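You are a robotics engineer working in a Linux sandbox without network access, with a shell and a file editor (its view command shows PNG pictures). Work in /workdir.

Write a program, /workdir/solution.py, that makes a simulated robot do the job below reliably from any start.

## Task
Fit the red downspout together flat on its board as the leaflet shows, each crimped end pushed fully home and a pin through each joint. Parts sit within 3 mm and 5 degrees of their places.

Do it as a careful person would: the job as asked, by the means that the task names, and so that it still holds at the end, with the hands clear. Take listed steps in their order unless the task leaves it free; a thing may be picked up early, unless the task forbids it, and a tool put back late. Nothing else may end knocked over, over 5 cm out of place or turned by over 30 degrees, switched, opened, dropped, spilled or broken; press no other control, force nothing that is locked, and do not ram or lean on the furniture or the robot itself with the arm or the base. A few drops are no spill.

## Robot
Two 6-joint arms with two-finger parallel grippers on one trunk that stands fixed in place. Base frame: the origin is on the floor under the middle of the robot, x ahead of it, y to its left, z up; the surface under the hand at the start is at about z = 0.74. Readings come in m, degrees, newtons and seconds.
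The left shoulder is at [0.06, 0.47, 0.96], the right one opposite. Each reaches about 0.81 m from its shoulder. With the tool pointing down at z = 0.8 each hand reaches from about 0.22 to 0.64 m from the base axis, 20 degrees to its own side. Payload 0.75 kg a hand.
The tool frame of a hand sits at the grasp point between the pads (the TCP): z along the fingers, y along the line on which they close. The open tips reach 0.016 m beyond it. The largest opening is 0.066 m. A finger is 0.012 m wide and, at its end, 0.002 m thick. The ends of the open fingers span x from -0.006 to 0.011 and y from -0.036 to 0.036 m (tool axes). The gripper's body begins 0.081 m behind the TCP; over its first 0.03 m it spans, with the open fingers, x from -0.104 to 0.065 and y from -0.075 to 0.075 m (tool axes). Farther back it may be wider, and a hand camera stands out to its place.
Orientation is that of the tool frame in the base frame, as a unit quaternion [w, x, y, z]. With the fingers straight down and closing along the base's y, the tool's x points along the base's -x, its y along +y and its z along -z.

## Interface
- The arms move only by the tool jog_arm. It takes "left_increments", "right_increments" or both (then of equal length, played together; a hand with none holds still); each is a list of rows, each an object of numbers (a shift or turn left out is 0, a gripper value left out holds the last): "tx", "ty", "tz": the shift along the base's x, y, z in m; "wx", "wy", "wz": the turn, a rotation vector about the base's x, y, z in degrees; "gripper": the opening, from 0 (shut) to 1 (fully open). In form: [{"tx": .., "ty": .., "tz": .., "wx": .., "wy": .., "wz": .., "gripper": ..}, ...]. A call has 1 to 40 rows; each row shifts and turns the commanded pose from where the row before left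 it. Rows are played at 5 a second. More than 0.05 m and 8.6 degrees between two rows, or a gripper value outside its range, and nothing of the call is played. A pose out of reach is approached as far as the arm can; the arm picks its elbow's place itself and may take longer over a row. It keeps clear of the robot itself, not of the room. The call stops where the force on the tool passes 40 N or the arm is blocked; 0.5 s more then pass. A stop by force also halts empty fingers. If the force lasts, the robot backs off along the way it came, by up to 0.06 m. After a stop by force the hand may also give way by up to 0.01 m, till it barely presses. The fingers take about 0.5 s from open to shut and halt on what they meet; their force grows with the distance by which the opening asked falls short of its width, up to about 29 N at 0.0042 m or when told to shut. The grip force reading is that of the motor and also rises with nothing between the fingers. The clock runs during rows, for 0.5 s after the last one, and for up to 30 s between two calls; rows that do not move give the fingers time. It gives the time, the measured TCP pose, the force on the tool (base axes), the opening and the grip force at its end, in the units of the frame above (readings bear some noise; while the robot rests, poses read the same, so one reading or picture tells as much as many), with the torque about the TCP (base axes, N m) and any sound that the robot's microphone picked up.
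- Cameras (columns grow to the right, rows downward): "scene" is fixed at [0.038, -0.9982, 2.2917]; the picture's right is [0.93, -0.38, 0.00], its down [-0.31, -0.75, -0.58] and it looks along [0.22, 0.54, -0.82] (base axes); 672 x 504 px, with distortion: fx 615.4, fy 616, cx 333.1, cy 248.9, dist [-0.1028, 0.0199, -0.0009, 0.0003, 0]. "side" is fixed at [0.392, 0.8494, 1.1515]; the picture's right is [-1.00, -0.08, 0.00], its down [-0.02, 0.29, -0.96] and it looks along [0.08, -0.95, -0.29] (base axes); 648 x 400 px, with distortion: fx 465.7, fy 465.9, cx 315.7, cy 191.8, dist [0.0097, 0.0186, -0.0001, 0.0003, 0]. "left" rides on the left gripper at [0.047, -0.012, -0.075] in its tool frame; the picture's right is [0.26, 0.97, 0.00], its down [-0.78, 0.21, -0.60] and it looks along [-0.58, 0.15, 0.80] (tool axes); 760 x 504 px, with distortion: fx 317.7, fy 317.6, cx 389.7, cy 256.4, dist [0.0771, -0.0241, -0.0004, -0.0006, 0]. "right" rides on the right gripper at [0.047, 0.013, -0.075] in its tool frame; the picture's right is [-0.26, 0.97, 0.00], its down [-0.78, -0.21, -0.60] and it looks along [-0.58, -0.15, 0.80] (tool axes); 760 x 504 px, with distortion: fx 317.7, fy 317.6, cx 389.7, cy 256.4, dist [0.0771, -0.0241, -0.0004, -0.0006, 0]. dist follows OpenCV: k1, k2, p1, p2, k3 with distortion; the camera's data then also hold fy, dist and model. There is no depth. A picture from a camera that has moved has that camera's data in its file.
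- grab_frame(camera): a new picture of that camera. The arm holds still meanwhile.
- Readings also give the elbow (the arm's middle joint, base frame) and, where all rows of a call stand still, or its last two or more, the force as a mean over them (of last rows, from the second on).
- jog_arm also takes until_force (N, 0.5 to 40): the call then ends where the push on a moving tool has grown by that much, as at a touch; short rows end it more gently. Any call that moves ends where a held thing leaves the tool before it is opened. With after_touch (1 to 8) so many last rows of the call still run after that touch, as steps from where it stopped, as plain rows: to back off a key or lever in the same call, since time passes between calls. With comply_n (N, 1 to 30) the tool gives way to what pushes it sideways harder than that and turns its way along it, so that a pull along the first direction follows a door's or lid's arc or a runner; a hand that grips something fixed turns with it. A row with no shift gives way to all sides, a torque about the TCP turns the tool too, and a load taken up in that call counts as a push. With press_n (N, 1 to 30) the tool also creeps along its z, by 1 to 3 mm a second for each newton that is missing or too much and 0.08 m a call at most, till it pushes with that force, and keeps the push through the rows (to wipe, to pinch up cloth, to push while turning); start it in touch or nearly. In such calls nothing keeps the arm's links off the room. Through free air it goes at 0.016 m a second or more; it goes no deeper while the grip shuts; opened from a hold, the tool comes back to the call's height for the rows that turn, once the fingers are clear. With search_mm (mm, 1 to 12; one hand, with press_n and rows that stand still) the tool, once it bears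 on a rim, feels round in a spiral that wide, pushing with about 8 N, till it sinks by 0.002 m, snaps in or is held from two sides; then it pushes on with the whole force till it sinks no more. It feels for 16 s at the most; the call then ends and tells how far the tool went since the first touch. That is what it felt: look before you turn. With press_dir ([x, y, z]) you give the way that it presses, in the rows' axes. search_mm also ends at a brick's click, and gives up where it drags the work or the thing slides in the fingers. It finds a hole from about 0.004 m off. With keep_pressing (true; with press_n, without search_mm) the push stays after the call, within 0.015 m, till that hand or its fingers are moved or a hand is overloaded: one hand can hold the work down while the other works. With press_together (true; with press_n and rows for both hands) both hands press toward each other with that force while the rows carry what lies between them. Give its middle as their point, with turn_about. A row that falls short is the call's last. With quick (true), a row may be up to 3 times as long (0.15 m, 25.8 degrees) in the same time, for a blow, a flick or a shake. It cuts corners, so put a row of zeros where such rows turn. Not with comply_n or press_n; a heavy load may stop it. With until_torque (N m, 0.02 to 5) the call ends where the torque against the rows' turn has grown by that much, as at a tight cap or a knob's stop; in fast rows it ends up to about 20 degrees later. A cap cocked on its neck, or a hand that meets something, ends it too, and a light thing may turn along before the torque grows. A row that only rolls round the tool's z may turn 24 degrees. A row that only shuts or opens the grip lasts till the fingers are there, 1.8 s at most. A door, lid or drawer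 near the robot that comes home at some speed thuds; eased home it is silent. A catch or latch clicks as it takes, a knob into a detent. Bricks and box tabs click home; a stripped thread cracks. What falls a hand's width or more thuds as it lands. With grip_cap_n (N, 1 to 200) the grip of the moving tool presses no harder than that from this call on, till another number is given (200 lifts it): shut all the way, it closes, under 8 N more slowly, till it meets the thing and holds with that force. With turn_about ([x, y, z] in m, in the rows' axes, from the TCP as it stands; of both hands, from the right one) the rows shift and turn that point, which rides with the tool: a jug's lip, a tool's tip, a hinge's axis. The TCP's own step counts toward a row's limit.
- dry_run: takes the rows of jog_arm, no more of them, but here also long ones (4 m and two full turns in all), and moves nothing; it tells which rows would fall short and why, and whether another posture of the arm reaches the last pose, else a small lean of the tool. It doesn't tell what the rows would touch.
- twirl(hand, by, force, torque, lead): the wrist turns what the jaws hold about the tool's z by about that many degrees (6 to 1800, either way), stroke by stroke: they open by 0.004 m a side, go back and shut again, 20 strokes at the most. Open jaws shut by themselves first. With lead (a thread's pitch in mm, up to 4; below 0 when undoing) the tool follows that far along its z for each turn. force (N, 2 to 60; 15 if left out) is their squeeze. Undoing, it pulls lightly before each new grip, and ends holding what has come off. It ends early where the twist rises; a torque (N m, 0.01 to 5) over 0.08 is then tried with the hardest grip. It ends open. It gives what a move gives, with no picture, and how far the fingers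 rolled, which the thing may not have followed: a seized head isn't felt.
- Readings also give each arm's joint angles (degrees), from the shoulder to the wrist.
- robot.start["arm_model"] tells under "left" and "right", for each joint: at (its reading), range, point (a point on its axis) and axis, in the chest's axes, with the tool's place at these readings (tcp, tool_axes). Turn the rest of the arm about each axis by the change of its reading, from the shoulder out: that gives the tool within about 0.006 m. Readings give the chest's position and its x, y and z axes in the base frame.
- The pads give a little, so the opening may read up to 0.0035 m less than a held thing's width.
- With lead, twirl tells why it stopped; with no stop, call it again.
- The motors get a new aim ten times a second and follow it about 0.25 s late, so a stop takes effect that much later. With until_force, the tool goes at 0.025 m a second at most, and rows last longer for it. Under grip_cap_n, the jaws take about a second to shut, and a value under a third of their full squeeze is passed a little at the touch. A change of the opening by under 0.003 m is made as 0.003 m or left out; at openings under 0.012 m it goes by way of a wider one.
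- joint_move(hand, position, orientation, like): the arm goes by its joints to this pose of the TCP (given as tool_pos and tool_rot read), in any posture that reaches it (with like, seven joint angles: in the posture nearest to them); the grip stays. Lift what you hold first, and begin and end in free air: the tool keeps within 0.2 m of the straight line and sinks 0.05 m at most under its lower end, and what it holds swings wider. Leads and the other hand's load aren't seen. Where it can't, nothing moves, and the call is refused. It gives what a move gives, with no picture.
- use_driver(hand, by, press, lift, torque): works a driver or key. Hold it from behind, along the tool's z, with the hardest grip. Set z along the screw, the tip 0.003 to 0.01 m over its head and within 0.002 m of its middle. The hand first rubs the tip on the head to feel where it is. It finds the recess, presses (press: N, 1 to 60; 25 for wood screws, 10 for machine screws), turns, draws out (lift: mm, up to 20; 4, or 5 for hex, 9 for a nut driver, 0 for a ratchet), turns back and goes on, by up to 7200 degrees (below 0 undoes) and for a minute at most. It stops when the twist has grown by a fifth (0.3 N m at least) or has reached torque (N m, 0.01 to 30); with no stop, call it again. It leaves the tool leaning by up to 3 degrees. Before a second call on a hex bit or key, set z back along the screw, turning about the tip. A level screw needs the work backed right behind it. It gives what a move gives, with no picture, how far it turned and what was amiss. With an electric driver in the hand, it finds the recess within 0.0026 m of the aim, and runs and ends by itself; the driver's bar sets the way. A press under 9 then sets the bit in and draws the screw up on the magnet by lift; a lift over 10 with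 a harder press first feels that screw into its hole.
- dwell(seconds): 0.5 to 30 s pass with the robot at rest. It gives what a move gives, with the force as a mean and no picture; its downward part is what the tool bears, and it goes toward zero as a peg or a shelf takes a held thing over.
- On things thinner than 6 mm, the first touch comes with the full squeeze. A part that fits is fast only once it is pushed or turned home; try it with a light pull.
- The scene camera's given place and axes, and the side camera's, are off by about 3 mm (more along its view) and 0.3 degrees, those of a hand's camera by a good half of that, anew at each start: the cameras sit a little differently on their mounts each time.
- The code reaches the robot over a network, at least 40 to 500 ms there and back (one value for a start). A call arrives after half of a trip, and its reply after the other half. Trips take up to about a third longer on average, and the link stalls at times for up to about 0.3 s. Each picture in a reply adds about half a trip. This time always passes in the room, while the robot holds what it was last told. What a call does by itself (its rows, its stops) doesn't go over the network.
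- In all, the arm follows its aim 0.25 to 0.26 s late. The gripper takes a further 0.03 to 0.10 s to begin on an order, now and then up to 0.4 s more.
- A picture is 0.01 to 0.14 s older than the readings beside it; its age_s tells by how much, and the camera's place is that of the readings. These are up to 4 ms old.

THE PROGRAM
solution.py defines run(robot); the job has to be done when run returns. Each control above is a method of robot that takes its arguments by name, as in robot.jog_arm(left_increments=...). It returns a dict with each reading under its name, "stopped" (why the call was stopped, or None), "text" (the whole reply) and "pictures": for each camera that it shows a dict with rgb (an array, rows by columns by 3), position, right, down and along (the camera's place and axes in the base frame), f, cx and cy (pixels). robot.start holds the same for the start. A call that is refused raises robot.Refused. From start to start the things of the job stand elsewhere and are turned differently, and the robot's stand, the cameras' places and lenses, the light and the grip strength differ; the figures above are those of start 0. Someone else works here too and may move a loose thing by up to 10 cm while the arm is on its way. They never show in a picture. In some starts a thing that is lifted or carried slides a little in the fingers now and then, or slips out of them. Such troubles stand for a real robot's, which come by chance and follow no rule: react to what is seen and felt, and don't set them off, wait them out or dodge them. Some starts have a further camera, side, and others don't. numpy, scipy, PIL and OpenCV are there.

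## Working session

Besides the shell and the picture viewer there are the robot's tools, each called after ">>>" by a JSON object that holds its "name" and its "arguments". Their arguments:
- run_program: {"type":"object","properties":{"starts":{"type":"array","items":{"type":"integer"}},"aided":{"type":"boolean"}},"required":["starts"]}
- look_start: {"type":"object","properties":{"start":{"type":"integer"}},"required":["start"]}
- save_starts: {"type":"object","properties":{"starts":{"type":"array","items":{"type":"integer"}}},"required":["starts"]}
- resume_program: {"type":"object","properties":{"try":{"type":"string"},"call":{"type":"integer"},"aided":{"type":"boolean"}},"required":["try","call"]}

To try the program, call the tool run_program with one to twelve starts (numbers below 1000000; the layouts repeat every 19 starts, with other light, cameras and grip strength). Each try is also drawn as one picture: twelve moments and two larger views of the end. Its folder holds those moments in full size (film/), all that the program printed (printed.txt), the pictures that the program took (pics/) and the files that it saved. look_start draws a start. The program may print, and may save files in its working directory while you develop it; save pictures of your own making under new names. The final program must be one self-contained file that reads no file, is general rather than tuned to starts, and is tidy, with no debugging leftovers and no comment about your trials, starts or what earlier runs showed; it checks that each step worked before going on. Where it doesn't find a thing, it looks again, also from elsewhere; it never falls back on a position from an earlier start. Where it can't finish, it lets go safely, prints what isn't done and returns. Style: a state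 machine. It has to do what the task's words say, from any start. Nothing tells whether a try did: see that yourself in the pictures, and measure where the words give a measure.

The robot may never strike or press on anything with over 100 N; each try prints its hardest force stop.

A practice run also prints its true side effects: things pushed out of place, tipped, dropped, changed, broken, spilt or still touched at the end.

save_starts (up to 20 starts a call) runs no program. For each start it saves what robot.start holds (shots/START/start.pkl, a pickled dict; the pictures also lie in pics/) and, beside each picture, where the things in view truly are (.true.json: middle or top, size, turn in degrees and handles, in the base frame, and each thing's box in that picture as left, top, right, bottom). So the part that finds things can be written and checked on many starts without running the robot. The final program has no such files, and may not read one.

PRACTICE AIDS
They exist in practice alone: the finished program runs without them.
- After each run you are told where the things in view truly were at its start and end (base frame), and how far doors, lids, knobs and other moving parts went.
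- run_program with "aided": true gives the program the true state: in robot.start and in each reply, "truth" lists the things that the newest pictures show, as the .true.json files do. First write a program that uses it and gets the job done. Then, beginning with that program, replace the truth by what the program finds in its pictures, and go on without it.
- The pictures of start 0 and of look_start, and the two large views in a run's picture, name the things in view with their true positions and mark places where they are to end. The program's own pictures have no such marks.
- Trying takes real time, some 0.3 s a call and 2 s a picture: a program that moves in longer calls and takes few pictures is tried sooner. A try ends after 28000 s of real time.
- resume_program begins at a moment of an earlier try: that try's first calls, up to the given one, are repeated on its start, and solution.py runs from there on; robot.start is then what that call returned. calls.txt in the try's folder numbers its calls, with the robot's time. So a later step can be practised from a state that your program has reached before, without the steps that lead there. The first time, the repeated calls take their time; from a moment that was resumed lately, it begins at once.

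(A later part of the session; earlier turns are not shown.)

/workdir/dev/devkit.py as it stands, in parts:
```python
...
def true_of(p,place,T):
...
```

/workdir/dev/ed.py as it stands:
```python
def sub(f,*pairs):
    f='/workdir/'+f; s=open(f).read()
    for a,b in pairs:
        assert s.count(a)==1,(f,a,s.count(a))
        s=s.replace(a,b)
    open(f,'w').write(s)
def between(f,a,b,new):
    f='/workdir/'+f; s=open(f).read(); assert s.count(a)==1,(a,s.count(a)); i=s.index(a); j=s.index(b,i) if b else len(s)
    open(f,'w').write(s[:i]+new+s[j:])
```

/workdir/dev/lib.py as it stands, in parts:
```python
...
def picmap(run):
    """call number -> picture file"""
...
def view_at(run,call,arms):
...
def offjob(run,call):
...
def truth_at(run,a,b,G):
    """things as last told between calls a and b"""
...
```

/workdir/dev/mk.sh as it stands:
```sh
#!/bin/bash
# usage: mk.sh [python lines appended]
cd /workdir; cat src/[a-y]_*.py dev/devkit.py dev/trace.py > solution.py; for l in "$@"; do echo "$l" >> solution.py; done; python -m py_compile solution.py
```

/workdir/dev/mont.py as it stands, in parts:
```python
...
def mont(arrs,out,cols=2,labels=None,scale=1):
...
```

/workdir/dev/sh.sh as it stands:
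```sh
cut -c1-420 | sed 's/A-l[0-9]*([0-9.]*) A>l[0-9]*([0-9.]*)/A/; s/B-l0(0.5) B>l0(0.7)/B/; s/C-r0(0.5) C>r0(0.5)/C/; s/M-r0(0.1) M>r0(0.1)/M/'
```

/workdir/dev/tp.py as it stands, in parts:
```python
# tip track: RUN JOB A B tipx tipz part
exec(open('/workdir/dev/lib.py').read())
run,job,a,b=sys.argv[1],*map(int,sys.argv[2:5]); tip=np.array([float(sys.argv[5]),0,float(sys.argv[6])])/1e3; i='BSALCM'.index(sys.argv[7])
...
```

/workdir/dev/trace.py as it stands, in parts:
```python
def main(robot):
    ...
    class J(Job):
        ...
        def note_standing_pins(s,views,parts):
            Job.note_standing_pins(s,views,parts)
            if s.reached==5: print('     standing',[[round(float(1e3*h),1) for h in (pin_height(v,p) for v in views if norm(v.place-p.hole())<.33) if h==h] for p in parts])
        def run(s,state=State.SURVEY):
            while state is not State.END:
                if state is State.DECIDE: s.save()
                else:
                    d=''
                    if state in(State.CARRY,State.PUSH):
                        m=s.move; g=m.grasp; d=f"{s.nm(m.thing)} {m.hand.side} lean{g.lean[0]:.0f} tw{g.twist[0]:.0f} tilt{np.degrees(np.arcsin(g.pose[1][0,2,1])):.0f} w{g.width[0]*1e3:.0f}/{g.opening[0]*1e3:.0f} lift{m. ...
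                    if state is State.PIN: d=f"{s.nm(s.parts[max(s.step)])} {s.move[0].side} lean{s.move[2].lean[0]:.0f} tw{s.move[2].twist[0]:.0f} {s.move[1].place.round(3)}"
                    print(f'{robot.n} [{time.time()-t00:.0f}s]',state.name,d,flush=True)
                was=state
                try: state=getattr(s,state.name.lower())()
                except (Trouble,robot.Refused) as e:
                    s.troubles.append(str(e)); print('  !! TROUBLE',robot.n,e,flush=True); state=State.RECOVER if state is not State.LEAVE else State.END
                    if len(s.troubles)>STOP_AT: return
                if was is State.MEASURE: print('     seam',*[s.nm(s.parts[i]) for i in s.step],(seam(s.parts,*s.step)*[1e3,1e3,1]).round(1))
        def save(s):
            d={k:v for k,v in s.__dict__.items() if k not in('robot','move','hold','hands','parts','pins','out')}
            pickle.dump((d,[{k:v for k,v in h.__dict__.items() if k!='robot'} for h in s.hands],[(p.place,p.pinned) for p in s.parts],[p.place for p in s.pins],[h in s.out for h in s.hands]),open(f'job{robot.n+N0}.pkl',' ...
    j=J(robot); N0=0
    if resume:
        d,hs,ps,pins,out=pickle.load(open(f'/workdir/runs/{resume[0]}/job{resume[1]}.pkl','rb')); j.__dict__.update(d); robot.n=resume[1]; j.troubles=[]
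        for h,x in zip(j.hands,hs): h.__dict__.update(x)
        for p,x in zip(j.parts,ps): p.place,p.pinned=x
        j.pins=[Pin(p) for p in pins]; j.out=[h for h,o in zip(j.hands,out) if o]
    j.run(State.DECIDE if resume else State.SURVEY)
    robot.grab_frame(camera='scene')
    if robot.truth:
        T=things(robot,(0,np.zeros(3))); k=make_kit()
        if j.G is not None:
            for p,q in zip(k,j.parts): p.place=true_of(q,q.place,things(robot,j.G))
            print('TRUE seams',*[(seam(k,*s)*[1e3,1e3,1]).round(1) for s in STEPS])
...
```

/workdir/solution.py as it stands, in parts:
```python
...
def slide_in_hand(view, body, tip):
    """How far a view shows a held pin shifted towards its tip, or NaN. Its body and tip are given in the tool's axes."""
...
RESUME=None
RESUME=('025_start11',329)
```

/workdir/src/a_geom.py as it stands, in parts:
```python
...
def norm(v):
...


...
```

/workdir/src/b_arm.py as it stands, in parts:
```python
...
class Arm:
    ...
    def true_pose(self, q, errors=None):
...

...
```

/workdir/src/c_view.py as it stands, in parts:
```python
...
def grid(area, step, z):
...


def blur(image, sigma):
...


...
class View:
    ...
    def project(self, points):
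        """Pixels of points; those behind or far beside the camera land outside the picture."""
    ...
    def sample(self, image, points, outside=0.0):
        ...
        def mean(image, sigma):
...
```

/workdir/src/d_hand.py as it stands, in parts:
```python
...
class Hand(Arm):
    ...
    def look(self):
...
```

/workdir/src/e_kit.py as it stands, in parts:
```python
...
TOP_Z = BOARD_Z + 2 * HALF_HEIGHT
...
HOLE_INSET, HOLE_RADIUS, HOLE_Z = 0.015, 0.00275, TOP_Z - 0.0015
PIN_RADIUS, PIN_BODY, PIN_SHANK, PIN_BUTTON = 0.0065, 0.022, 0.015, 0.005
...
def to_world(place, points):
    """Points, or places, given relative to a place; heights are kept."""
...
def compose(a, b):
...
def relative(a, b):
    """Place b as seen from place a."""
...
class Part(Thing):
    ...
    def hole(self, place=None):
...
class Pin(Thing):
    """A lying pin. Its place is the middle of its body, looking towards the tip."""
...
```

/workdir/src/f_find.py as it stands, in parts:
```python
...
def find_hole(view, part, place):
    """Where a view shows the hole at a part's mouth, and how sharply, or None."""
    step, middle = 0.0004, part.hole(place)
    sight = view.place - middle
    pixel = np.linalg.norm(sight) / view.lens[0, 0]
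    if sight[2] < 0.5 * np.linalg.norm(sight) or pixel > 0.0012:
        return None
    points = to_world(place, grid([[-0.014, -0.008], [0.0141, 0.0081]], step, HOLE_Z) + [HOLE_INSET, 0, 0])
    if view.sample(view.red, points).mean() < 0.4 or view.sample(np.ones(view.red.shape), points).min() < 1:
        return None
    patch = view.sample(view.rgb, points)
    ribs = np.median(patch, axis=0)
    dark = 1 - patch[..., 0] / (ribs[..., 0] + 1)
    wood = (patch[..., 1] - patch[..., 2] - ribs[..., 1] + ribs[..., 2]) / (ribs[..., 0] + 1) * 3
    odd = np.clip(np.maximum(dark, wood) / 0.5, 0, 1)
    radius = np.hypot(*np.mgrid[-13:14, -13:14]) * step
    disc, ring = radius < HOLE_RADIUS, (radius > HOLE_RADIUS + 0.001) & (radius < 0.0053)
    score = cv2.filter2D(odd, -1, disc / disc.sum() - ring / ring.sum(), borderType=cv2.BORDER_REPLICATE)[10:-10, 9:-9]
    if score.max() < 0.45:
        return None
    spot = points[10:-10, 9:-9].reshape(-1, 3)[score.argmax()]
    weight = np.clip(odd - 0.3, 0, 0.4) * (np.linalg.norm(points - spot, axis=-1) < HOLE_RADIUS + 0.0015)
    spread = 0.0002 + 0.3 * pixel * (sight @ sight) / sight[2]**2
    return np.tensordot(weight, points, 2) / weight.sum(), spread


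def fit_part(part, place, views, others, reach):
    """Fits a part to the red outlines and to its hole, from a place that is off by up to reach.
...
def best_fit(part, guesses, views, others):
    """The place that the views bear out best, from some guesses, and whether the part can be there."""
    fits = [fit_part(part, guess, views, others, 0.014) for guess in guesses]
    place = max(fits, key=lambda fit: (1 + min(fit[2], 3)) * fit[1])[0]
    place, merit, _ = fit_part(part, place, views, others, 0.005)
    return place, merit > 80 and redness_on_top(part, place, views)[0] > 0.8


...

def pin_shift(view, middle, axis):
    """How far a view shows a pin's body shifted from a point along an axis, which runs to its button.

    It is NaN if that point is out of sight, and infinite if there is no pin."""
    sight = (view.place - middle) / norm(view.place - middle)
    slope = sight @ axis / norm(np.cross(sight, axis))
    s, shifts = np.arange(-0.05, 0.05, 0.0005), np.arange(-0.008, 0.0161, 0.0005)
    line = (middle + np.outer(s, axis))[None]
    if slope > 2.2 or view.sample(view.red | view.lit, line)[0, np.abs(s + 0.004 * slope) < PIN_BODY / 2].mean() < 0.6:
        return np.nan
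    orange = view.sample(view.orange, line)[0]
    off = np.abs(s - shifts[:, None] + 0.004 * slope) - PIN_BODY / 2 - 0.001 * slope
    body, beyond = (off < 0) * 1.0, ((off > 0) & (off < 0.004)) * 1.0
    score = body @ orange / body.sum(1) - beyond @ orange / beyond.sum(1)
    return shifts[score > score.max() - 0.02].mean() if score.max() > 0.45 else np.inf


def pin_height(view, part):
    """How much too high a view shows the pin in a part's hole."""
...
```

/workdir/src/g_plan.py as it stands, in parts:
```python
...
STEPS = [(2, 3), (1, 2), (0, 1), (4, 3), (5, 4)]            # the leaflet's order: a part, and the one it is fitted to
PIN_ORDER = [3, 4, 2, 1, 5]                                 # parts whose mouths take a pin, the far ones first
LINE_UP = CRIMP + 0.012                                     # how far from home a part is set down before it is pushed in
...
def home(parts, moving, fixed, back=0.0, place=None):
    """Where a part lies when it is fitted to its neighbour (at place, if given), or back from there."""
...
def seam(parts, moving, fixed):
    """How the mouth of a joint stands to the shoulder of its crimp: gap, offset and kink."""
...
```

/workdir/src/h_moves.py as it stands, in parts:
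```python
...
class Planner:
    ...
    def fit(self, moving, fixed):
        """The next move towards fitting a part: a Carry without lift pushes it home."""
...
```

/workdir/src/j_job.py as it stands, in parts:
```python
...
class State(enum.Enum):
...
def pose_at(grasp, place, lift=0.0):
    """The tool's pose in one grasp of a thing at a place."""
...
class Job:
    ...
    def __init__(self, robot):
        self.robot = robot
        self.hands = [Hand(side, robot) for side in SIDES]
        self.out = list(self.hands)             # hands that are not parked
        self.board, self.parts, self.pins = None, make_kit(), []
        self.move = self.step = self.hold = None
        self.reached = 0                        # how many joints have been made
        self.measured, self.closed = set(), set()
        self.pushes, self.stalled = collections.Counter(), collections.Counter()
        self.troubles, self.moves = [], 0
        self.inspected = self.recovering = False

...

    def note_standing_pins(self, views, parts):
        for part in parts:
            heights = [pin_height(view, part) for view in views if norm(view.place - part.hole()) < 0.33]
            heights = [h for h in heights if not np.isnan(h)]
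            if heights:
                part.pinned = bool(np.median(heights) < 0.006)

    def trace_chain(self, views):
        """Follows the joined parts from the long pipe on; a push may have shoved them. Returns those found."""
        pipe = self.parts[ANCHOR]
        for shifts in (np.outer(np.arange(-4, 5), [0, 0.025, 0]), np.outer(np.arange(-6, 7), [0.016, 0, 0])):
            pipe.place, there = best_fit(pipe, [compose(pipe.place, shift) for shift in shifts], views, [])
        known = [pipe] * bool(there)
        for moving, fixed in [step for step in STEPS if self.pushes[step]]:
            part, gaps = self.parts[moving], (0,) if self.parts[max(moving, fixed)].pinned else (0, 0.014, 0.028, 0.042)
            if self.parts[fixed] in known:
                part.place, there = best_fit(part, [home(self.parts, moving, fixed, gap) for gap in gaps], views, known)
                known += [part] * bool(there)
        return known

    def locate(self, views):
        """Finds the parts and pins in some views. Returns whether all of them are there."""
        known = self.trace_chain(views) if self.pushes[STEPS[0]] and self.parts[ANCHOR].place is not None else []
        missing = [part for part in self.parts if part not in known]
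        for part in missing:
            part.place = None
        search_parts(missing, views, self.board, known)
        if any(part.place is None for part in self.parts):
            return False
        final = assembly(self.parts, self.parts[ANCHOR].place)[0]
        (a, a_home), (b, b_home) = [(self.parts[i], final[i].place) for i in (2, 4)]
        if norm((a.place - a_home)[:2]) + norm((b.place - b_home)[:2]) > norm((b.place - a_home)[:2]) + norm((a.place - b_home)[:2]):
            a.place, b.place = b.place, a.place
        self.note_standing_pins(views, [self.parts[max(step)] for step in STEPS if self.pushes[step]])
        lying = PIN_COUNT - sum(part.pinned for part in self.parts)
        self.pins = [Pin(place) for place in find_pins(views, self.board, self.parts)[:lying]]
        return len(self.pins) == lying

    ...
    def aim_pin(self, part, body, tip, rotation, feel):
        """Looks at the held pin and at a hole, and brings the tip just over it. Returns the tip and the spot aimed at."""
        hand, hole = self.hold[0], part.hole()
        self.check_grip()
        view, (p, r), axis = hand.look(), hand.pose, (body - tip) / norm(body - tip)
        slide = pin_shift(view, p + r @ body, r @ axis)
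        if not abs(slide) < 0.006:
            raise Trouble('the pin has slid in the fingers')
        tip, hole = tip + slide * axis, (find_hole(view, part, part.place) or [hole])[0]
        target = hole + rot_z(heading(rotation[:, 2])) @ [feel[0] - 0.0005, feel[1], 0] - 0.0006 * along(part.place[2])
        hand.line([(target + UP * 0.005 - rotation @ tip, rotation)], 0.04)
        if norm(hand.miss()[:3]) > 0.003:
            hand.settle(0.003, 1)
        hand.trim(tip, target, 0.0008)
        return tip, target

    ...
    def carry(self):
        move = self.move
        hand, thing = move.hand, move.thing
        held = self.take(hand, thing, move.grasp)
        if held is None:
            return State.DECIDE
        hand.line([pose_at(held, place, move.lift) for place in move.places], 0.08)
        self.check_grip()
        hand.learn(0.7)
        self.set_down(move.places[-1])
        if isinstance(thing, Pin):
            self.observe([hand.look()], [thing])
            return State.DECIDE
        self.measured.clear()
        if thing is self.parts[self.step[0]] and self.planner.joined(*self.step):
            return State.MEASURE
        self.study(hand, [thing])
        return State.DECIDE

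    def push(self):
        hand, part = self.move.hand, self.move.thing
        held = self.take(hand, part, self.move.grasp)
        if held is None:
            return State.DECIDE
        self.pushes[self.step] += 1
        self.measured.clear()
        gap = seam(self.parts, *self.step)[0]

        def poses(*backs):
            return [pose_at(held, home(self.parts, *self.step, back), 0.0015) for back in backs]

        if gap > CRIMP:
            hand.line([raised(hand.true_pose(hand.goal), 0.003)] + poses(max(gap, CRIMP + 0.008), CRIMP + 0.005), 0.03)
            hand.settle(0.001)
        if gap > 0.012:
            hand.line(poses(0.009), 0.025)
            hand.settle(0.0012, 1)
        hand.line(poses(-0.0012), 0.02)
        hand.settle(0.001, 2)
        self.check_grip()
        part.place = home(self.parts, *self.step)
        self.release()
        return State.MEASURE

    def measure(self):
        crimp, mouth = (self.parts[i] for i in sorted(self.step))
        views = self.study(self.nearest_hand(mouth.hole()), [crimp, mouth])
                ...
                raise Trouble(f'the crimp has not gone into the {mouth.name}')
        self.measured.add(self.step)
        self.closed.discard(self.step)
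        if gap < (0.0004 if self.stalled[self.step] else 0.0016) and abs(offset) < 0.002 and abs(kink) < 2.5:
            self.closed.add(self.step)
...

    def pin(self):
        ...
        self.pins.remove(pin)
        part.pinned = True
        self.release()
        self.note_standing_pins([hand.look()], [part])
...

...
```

View /workdir/tmp/a.png

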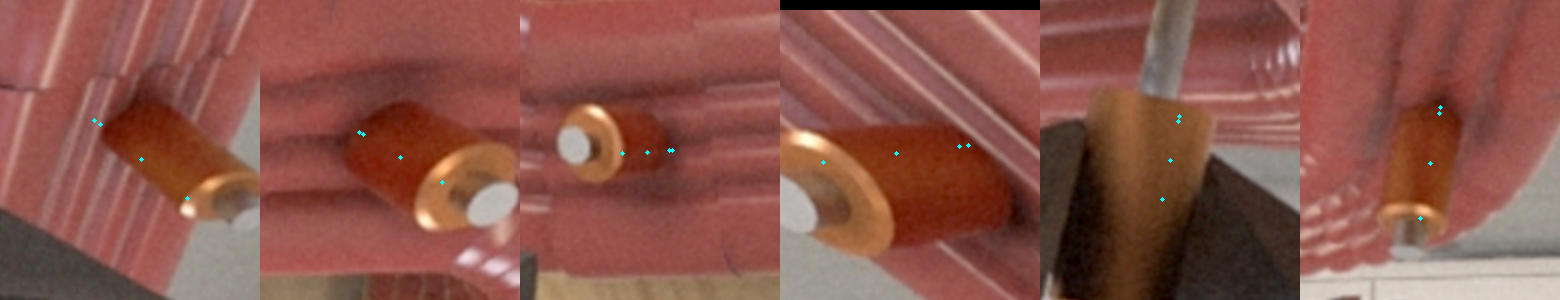

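```bash
cd /workdir && python - <<'E'
exec(open('dev/ed.py').read())
between('src/f_find.py','def pin_shift',None,'''def slide_in_hand(view, body, axis):
    """How far a view shows a held pin shifted along its axis, or NaN. Its body and axis are given in the tool's axes."""
    p, r = view.arm.true_pose(view.q)
    s, shifts = np.arange(-0.025, 0.03, 0.0005), np.arange(-0.008, 0.0081, 0.0005)
    orange = view.sample(view.orange, (p + (body + np.outer(s, axis)) @ r.T)[None])[0]
    off = np.abs(s - shifts[:, None] - 0.0006) - PIN_BODY / 2
    inner, metal = (off < 0) * 1.0, ((off > 0) & (off < 0.004)) * 1.0
    score = inner @ orange / inner.sum(1) - metal @ orange / metal.sum(1)
    return shifts[score > score.max() - 0.02].mean() if score.max() > 0.5 else np.nan


def pin_stands(view, part):
    """Whether a view shows a pin standing in a part's hole; None if that is out of sight."""
    sight = view.place - part.hole()
    points = grid([part.hole()[:2] - 0.012, part.hole()[:2] + 0.0121], 0.001, TOP_Z + 0.014)
    if sight[2] < 0.6 * norm(sight) or norm(sight) > 0.36 or view.sample(view.red | view.lit, points).mean() < 0.8:
        return None
    near = norm(points[..., :2] - part.hole()[:2]) < 0.009
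    return blur(view.sample(view.orange, points), 2)[near].max() > 0.7


def gap_in_view(view, mouth):
    """The width of the dark line that a view shows before a part's mouth; None if that is out of sight."""
    step, sight = 0.0003, view.place - to_world(mouth.place, [0, 0, TOP_Z])
    points = to_world(mouth.place, grid([[-0.011, -0.014], [0.0081, 0.0141]], step, TOP_Z - 0.0005))
    if sight[2] < 0.55 * norm(sight) or norm(sight) > 0.3 or view.sample(view.red | view.lit, points[[0, -1]]).mean() < 0.95:
        return None
    patch = view.sample(view.rgb[..., 0], points)
    level = np.minimum(np.median(patch[:12], axis=0), np.median(patch[-12:], axis=0))
    dark = np.median(1 - patch / (level + 1), axis=1)
    return np.clip(dark[10:-10] - 0.04, 0, None).sum() * step
''')
sub('src/f_find.py',
("""    radius = np.hypot(*np.mgrid[-13:14, -13:14]) * step
    disc, ring = radius < HOLE_RADIUS, (radius > HOLE_RADIUS + 0.001) & (radius < 0.0053)
""","""    x, y = np.mgrid[-13:14, -13:14] * step
    radius = np.hypot(x, y)
    disc = radius < HOLE_RADIUS
    ring = ((radius > HOLE_RADIUS + 0.001) & (radius < 0.0053)) * np.where(np.abs(x) < 0.002, 5, 1)     # a seam runs on sideways
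"""),
("(1 + min(fit[2], 3)) * fit[1]","(1 + fit[2]) * fit[1]"))
sub('src/g_plan.py',("PIN_ORDER = [3, 4, 2, 1, 5] ","PIN_ORDER = [4, 3, 2, 1, 5] "))
between('src/j_job.py','    def note_standing_pins','    def trace_chain','''    def note_standing_pins(self, views, parts):
        for part in parts:
            votes = [vote for vote in (pin_stands(view, part) for view in views) if vote is not None]
            if votes:
                part.pinned = bool(np.mean(votes) > 0.4)

''')
sub('src/j_job.py',
("[self.parts[max(step)] for step in STEPS if self.pushes[step]])\n        lying","self.driven)\n        lying"),
("""        view, (p, r), axis = hand.look(), hand.pose, (body - tip) / norm(body - tip)
        slide = pin_shift(view, p + r @ body, r @ axis)
""","""        view, axis = hand.look(), (tip - body) / norm(tip - body)
        slide = slide_in_hand(view, body, axis)
"""),
("        part.pinned = True\n","        self.driven.append(part)\n        part.pinned = True\n"),
("        self.troubles, self.moves = [], 0\n","        self.driven, self.troubles, self.moves = [], [], 0\n"))
sub('dev/trace.py',("[[round(float(1e3*h),1) for h in (pin_height(v,p) for v in views if norm(v.place-p.hole())<.33) if h==h] for p in parts]","[[int(h) for h in (pin_stands(v,p) for v in views) if h is not None] for p in parts]"),
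("not in('robot','move','hold','hands','parts','pins','out')}","not in('robot','move','hold','hands','parts','pins','out','driven')}"),
("j.pins=[Pin(p) for p in pins];","j.driven=[p for p in j.parts if p.pinned]; j.pins=[Pin(p) for p in pins];"))
E
cat > tmp/t.py <<'E'
exec(open('/workdir/dev/lib.py').read())
import re
run='027_start11'; pm=picmap(run); j,arms=offjob(run,679)
for c in sorted(pm)[:-1]:
    if c>520: v=view_at(run,c,arms); print(c,''.join({None:'.',True:'1',False:'0'}[pin_stands(v,j.parts[i])] for i in (3,4,2,1,5)),end=' ')
print()
j,arms=offjob(run,329); V=[view_at(run,c,arms) for c in sorted(pm) if 373<c<=421]; T=truth_at(run,373,421,j.G); L=j.parts[3]
for x in np.arange(-1,3)*.016:
    pl,m,h=fit_part(L,compose(L.place,[x,0,0]),V,[],.014); print((relative(true_of(L,pl,T),pl)*[1e3,1e3,1]).round(1),round(m),h)
ims=[];lab=[]
for run in('025_start1','025_start11','026_start11','027_start11'):
  pm=picmap(run); txt=open(f'/workdir/runs/{run}/printed.txt').read()
  for a,b,m,f in re.findall(r'(\d+) \[\d+s\] MEASURE \n +seen (\d+).*\n +seam (\w) (\w)',txt):
    a,b=int(a),int(b)
    try: j,arms=offjob(run,b)
    except Exception as e: continue
    st=sorted('BSALCM'.index(x) for x in(m,f)); cr,mo=[j.parts[i] for i in st]; g=seam(j.parts,*st)[0]
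    if g>.01: continue
    V=[view_at(run,c,arms) for c in sorted(pm) if a<c<=b]; G=[gap_in_view(v,mo) for v in V]
    print(run[:3],b,m,f,round(g*1e3,1),[x and round(float(x)*1e3,1) for x in G],sum(find_hole(v,mo,mo.place) is not None for v in V))
    v=min(V,key=lambda v:norm(v.place-mo.hole())+(gap_in_view(v,mo) is None)); ims.append(v.sample(v.rgb,to_world(mo.place,grid([[-.012,-.014],[.022,.014]],.0002,TOP_Z-.0005))).astype(np.uint8)); lab.append(f'{b} {g*1e3:.1f}')
mont(ims,'/workdir/tmp/a.png',10,lab,1)
E
python tmp/t.py
```

```text
521 0.00. 523 0.0.. 526 ..... 535 ..... 551 ..... 554 10..0 556 .0..0 558 10..0 560 .0... 573 10..0 575 .0..0 577 10..0 580 ..... 586 ..... 598 ..... 602 1.00. 604 ..00. 606 ..00. 608 ..00. 619 1.00. 621 ..00. 623 ..00. 626 ..... 636 ..... 652 ..... 656 ...0. 658 ...0. 660 ..10. 662 ...0. 675 ...0. 677 ..10. 679 ...0. 682 ..... 689 ..... 
[-19.5  -0.1   0.5] 3002 0
[-0.5  0.7  0.2] 2662 5
[0.1 0.6 0.3] 2630 3
[32.7 -2.5  2. ] 2364 1
025 124 A L 0.2 [0.3, 0.4, 0.2] 3
025 189 S A 6.2 [1.9, 2.3, 2.3] 3
025 195 A L 0.4 [0.6, 0.5, 0.6] 3
025 212 S A 0.9 [0.4, 0.3, 0.3] 3
025 256 B S -1.5 [0.1, 0.4, 0.5] 2
025 262 S A 3.7 [np.float32(0.0), np.float32(0.0), np.float32(0.0)] 0
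025 440 A L 0.5 [1.1, 1.2, 1.1] 2
025 158 A L 0.4 [0.5, 0.6, 0.6] 2
025 199 S A 1.0 [0.3, 0.4, 0.3] 3
025 236 B S -1.3 [np.float32(0.0), np.float32(0.0), 0.0] 3
025 284 C L 0.4 [0.1, None, 0.3] 3
025 322 M C 0.1 [0.8, 0.7, 0.8] 3
025 329 A L 1.1 [0.7, 0.9, 0.8] 2
026 441 A L 0.6 [0.7, 0.9, 1.0] 2
026 447 S A 1.1 [0.7, 0.8, 0.8] 3
026 453 B S -0.5 [0.0, 0.0, 0.0] 3
026 460 C L 0.2 [0.1, None, 0.2] 3
026 466 M C 0.4 [0.9, 0.7, 0.7] 3
027 480 A L 3.8 [1.8, 2.2, 2.4] 2
027 486 S A -0.0 [np.float32(0.0), np.float32(0.0), np.float32(0.0)] 3
027 492 B S 0.2 [0.3, 0.3, None] 2
027 499 C L -0.3 [np.float32(0.0), np.float32(0.0), np.float32(0.0)] 3
027 505 M C -0.8 [0.3, 0.3, 0.3] 3
027 523 A L -0.5 [0.2, 0.3, 0.2] 3
027 558 C L 1.6 [np.float32(0.0), np.float32(0.0), np.float32(0.0)] 3
027 577 C L -0.3 [0.2, 0.1, 0.3] 3
027 606 S A 1.4 [0.6, 0.5, 0.5] 3
027 623 S A 0.6 [0.1, 0.1, 0.1] 3
027 660 B S 6.2 [2.2, 2.6, 1.7] 3
027 679 B S -0.7 [0.2, 0.1, 0.2] 3
```

View /workdir/tmp/a.png

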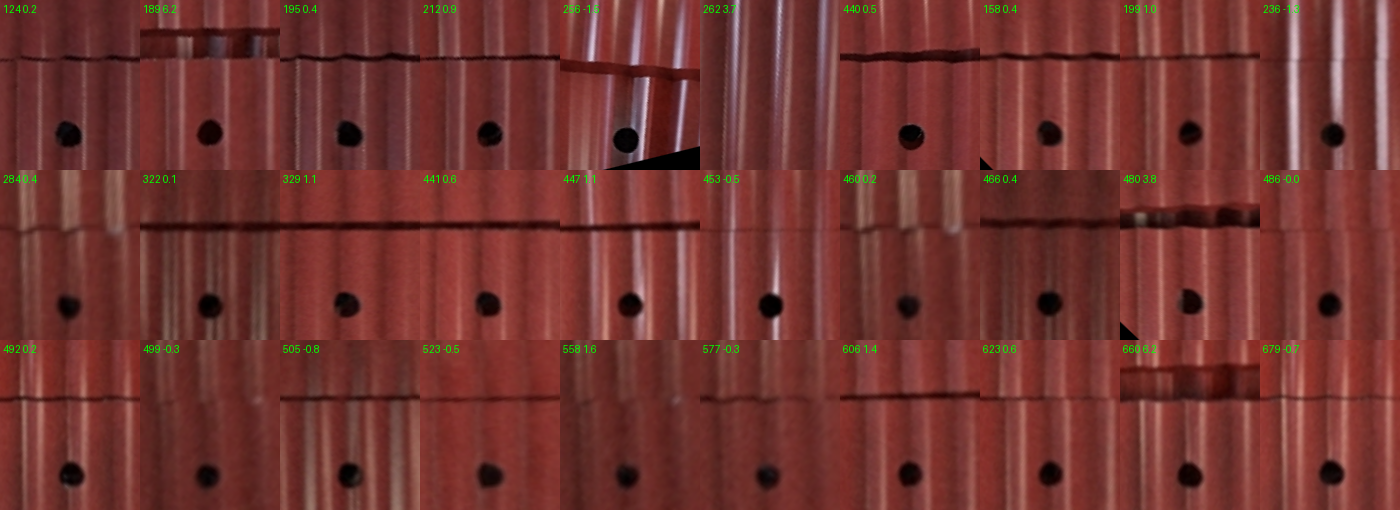

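```bash
cd /workdir && python - <<'E'
exec(open('dev/ed.py').read())
sub('src/f_find.py',("    return np.clip(dark[10:-10] - 0.04, 0, None).sum() * step\n","    return np.clip(dark[10:-10] - 0.04, 0, None).sum() * step / 0.55\n"),
("view.sample(view.red | view.lit, points).mean() < 0.8:\n        return None\n    near","view.sample(view.red | view.lit | view.orange, points).mean() < 0.65:\n        return None\n    near"))
s=open('src/j_job.py').read()
s=s.replace("self.measured, self.closed = set(), set()","self.measured, self.closed = {}, set()")
open('src/j_job.py','w').write(s)
sub('src/j_job.py',
("        self.measured.add(self.step)\n","""            lines = [line for line in (gap_in_view(view, mouth) for view in views) if line is not None]
            if lines and gap < 0.004:
                gap = np.median(lines)
        self.measured[self.step] = gap
"""),
("0.0004 if self.stalled[self.step] else 0.0016","0.0005 if self.stalled[self.step] else 0.0012"),
("""        self.measured.clear()
        gap = seam(self.parts, *self.step)[0]

        def poses(*backs):
            return [pose_at(held, home(self.parts, *self.step, back), 0.0015) for back in backs]
""","""        gap = self.measured[self.step]
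        shut = seam(self.parts, *self.step)[0] - gap
        self.measured.clear()

        def poses(*backs):
            return [pose_at(held, home(self.parts, *self.step, shut + back), 0.0015) for back in backs]
"""),
("        part.place = home(self.parts, *self.step)\n","        part.place = home(self.parts, *self.step, shut)\n"),
("""        if held is None:
            return State.DECIDE
        self.pushes""","""        if held is None:
            self.measured.clear()
            return State.DECIDE
        self.pushes"""))
sub('dev/trace.py',("(seam(s.parts,*s.step)*[1e3,1e3,1]).round(1))\n        def save","(seam(s.parts,*s.step)*[1e3,1e3,1]).round(1),'gap %.1f'%(1e3*s.measured.get(s.step,np.nan)))\n        def save"),
("robot.n=resume[1]; j.troubles=[]","robot.n=resume[1]; j.troubles=[]; j.measured=j.measured if isinstance(j.measured,dict) else {}"))
E
sed -n '/def decide/,/def carry/p' src/j_job.py
cat > tmp/t.py <<'E'
exec(open('/workdir/dev/lib.py').read())
run='027_start11'; pm=picmap(run); j,arms=offjob(run,679)
for c,i in((551,3),(598,4),(652,2)):
    v=view_at(run,c,arms); part=j.parts[i]; s=v.place-part.hole(); points = grid([part.hole()[:2] - 0.012, part.hole()[:2] + 0.0121], 0.001, TOP_Z + 0.014)
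    print(s[2]/norm(s),v.sample(v.red|v.lit|v.orange,points).mean(),v.project(points[12,12]),pin_stands(v,part))
E
python tmp/t.py
```

```text
    def decide(self):
        self.moves += 1
        if self.moves > MOST_MOVES or len(self.troubles) >= MOST_TROUBLES:
            return State.LEAVE
        planner = self.planner
        built = planner.built()
        bare = [step for index in PIN_ORDER for step in STEPS if max(step) == index and not self.parts[index].pinned]
        doubtful = [step for step in STEPS[:self.reached] if step not in built][:1] + [step for step in built if step in bare and step not in self.closed]
        for self.step in doubtful + (bare[:1] if built == STEPS else []):
            if self.step not in self.measured:
                return State.MEASURE
        self.reached = len(built)
        for self.step in built:
            if self.step in bare and self.step not in self.closed and self.pushes[self.step] < MOST_PUSHES:
                self.move = planner.fit(*self.step)
                if self.move:
                    return State.CARRY if self.move.lift else State.PUSH
        if built != STEPS:
            self.step = STEPS[len(built)]
            if not built and not planner.joined(*self.step) and not planner.workable(self.parts[ANCHOR].place):
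                self.move = planner.lay_anchor()
            else:
                self.move = None if planner.joined(*self.step) else planner.clear_pin()
            self.move = self.move or planner.fit(*self.step)
            if self.move and not self.move.lift and self.step not in self.measured:
                return State.MEASURE
        elif bare and self.pins:
            self.step = bare[0]
            self.move = planner.pin(max(self.step))
            if isinstance(self.move, tuple):
                return State.PIN
        else:
            return State.INSPECT
        if not self.move:
            raise Trouble('no way was found to go on')
        return State.CARRY if self.move.lift else State.PUSH

    def carry(self):
0.5604662104035987 1.0 [403.2901  75.3675] None
0.5548926314989583 0.99835783 [359.7215  86.7511] None
0.5438825817832315 1.0 [418.1009  90.3183] None
```

```bash
cd /workdir && python - <<'E'
exec(open('dev/ed.py').read())
sub('src/f_find.py',("0.001, TOP_Z + 0.014)","0.001, TOP_Z + 0.013)"),("sight[2] < 0.6 * norm(sight) or norm(sight) > 0.36","sight[2] < 0.5 * norm(sight) or norm(sight) > 0.36"),("part.hole()[:2]) < 0.009","part.hole()[:2]) < 0.008"))
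E
python tmp/t.py; (python dev/sim.py 0 1 2 3 4 5 6 7 8 9 | bash dev/sh.sh > tmp/s1.txt &  python dev/sim.py 10 11 12 13 14 15 16 17 18 | bash dev/sh.sh > tmp/s2.txt; wait); cat tmp/s1.txt tmp/s2.txt | cut -c1-330; bash dev/mk.sh "STOP_AT=3"
```

```text
0.5604662104035987 1.0 [403.2901  75.3675] True
0.5548926314989583 0.99835783 [359.7215  86.7511] True
0.5438825817832315 1.0 [418.1009  90.3183] True
0 True 14 p-l-25(0.4) p-r-12(1.2) S-r-25(0.5) p-r48T(2.4) p-l-12(0.3) A S-r0(0.1) S-l45(1.9) S>l12(0.4) B-l0(0.5) B>l12(2.0) C-r0(0.5) C>r0(4.4) M-r12(0.4) M>r0(0.1) PINr35 PINr35 PINl35 PINr35 p-r12T(2.7) PINr35
1 True 14 p-l0(0.0) p-l0(0.0) A S-r0(0.1) S-l35(1.1) S>l0(0.2) B-l0(0.5) B>l12(2.0) C-r0(0.5) C>r-35(2.9) M PINr35 PINl35 PINl35 PINl42 p-l0(0.2) PINr35
2 True 16 p-l0(0.0) p-l0(0.1) p-l0(0.0) A S-r25(0.7) S-l25(0.9) S>l0(0.2) B-l0(0.5) B>l12(2.0) C-r-12(0.7) C>r-25(4.8) M PINl35 PINl35 PINl35 p-l0(0.0) PINl35 p-l-12(0.4) PINr35
3 True 13 p-l12(0.3) A S-l0(0.2) S>l12(0.4) B-l0(0.5) B>l12(2.0) C-r0(0.5) C>r0(4.4) M PINr35 p-r37E(1.5) PINl35 p-r-12(0.7) PINl35 p-r-12(0.4) PINr35 PINr35
4 True 17 p-r0(0.1) p-r25(0.4) S-l0(0.1) A S-l0(0.1) S>l0(0.2) B-l0(0.5) B>l12(2.0) C-r0(0.5) C>r-25(2.6) M PINr35 PINr35 PINl35 p-r0E(1.8) PINr35 p-l12(0.2) PINr35
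5 True 12 p-l0(1.0) p-l-12(0.2) p-l25(0.6) A S-r0(0.1) S-l53(1.5) S>l12(0.4) B-l0(0.5) B>l12(2.0) C-r0(0.5) C>r0(4.4) M PINr35 PINl35 PINr30 p-l-12(1.2) PINl35 p-r25t-14T(4.1) PINr35
6 True 19 p-l0(0.0) A S-l-12(0.5) S>l0(0.2) B-l0(0.5) B>l12(2.0) C-r-12(0.7) C>r-25(4.8) M PINl35 PINl35 p-l0(0.0) PINl35 p-l37E(2.4) PINl35 p^l-48T(6.9) PINr35
7 True 11 p-l-12E(5.1) p-r-12E(3.0) A S-l0(0.3) S>l0(0.2) B-l0(0.5) B>l12(2.0) C-r0(0.5) C>r-25(2.6) M PINr35 PINl30 PINr30 p-r0(0.5) PINr35 p-r0(0.0) PINr35
8 True 15 p-l0(0.3) A S-r0(0.1) S-l45(1.6) S>l12(0.4) B-l0(0.5) B>l12(2.0) C-r0(0.5) C>r0(4.4) M p-r12E(3.1) PINr35 PINl35 p-r0(0.1) PINl35 p-r-25T(3.8) PINr35 p-r37t8E(3.5) PINr35
9 True 13 p-l0T(1.7) p-l0(0.2) A S-l0(0.1) S>l0(0.2) B-l0(0.5) B>l12(2.0) C-r0(0.5) C>r-25(2.6) M PINr35 PINl35 PINr30 p-r-48(3.1) PINr35 p-l0(0.0) PINr35
10 True 16 p-l0(0.1) p-l0(0.0) A S-l25(0.9) S>l12(0.4) B-l0(0.5) B>l12(2.0) C-r0(0.5) C>r0(4.4) M PINr35 PINl35 PINr30 p-l-12(1.8) PINr35 p-r25E(1.5) PINr35
11 True 10 p-l0(0.1) A S-l0(0.1) S>l0(0.2) B-l0(0.5) B>l12(2.0) C-r0(0.5) C>r-35(3.4) M PINl35 PINl35 PINl35 p-l0(0.1) PINl35 p-r0(0.1) PINr35
12 True 19 p-l0(0.0) p-l0(0.0) p-l0(0.4) A S-l-25(1.3) S>l0(0.2) B-l0(0.5) B>l12(2.0) C-r0(0.5) C>r-25(2.6) M PINr35 PINl35 PINl35 p-r0T(1.5) PINr35 p-l48(2.7) PINr35
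13 True 18 p-l0(0.0) A S-r0(0.1) S-l53(1.7) S>l0(0.2) B-l0(0.5) B>l12(2.0) C-r0(0.5) C>r-35(3.0) M p-r0(0.0) PINr35 PINl35 PINl35 p-l-25(0.3) PINr35 p-l-12T(2.8) PINr35
14 True 10 p-l-25(0.5) p-l0(0.0) A S-l-12(0.8) S>l0(0.2) B-l0(0.5) B>l12(2.0) C-r0(0.5) C>r0(4.4) M-r12(0.9) M>r0(0.1) PINr35 PINl35 p-r12(0.8) PINl35 p-r-25(0.6) PINl35 p-r0(0.6) PINr35
15 True 12 p-l0(0.1) p-l25(0.6) p-l-37T(2.2) A S-r0(0.1) S-l53(2.1) S>l12(0.5) B-l0(0.5) B>l12(2.0) C-r0(0.5) C>r-35(3.3) M PINr35 PINr35 PINl35 p-r0(0.3) PINl35 p-r0(0.6) PINr35
16 True 20 p-r25(0.5) p-l-12(0.3) p-l-12(0.4) p-l0E(2.7) A S-l0(0.3) S>l0(0.2) B-l0(0.5) B>l12(2.0) C-r0(0.5) C>r-35(3.4) M PINr35 PINl35 PINl35 PINl35 p-r-48t14(4.7) PINr35
17 True 14 p-l0(0.2) p-l0(0.0) A S-r0(0.1) S-l25(1.0) S>l0(0.2) B-l0(0.5) B>l12(2.0) C-r0(0.5) C>r-35(3.0) M PINr35 PINl35 PINl35 p-r-12T(3.0) PINr35 p-l-12(2.3) PINr35
18 True 17 p-l-12(1.1) A S-r0(0.1) S-l35(1.1) S>l0(0.3) B-l0(0.5) B>l12(2.0) C-r0(0.5) C>r0(1.8) M PINr35 PINr35 p-r-12(0.2) PINl35 p-r-12(2.0) PINr35 p-r37E(3.4) PINr35
```

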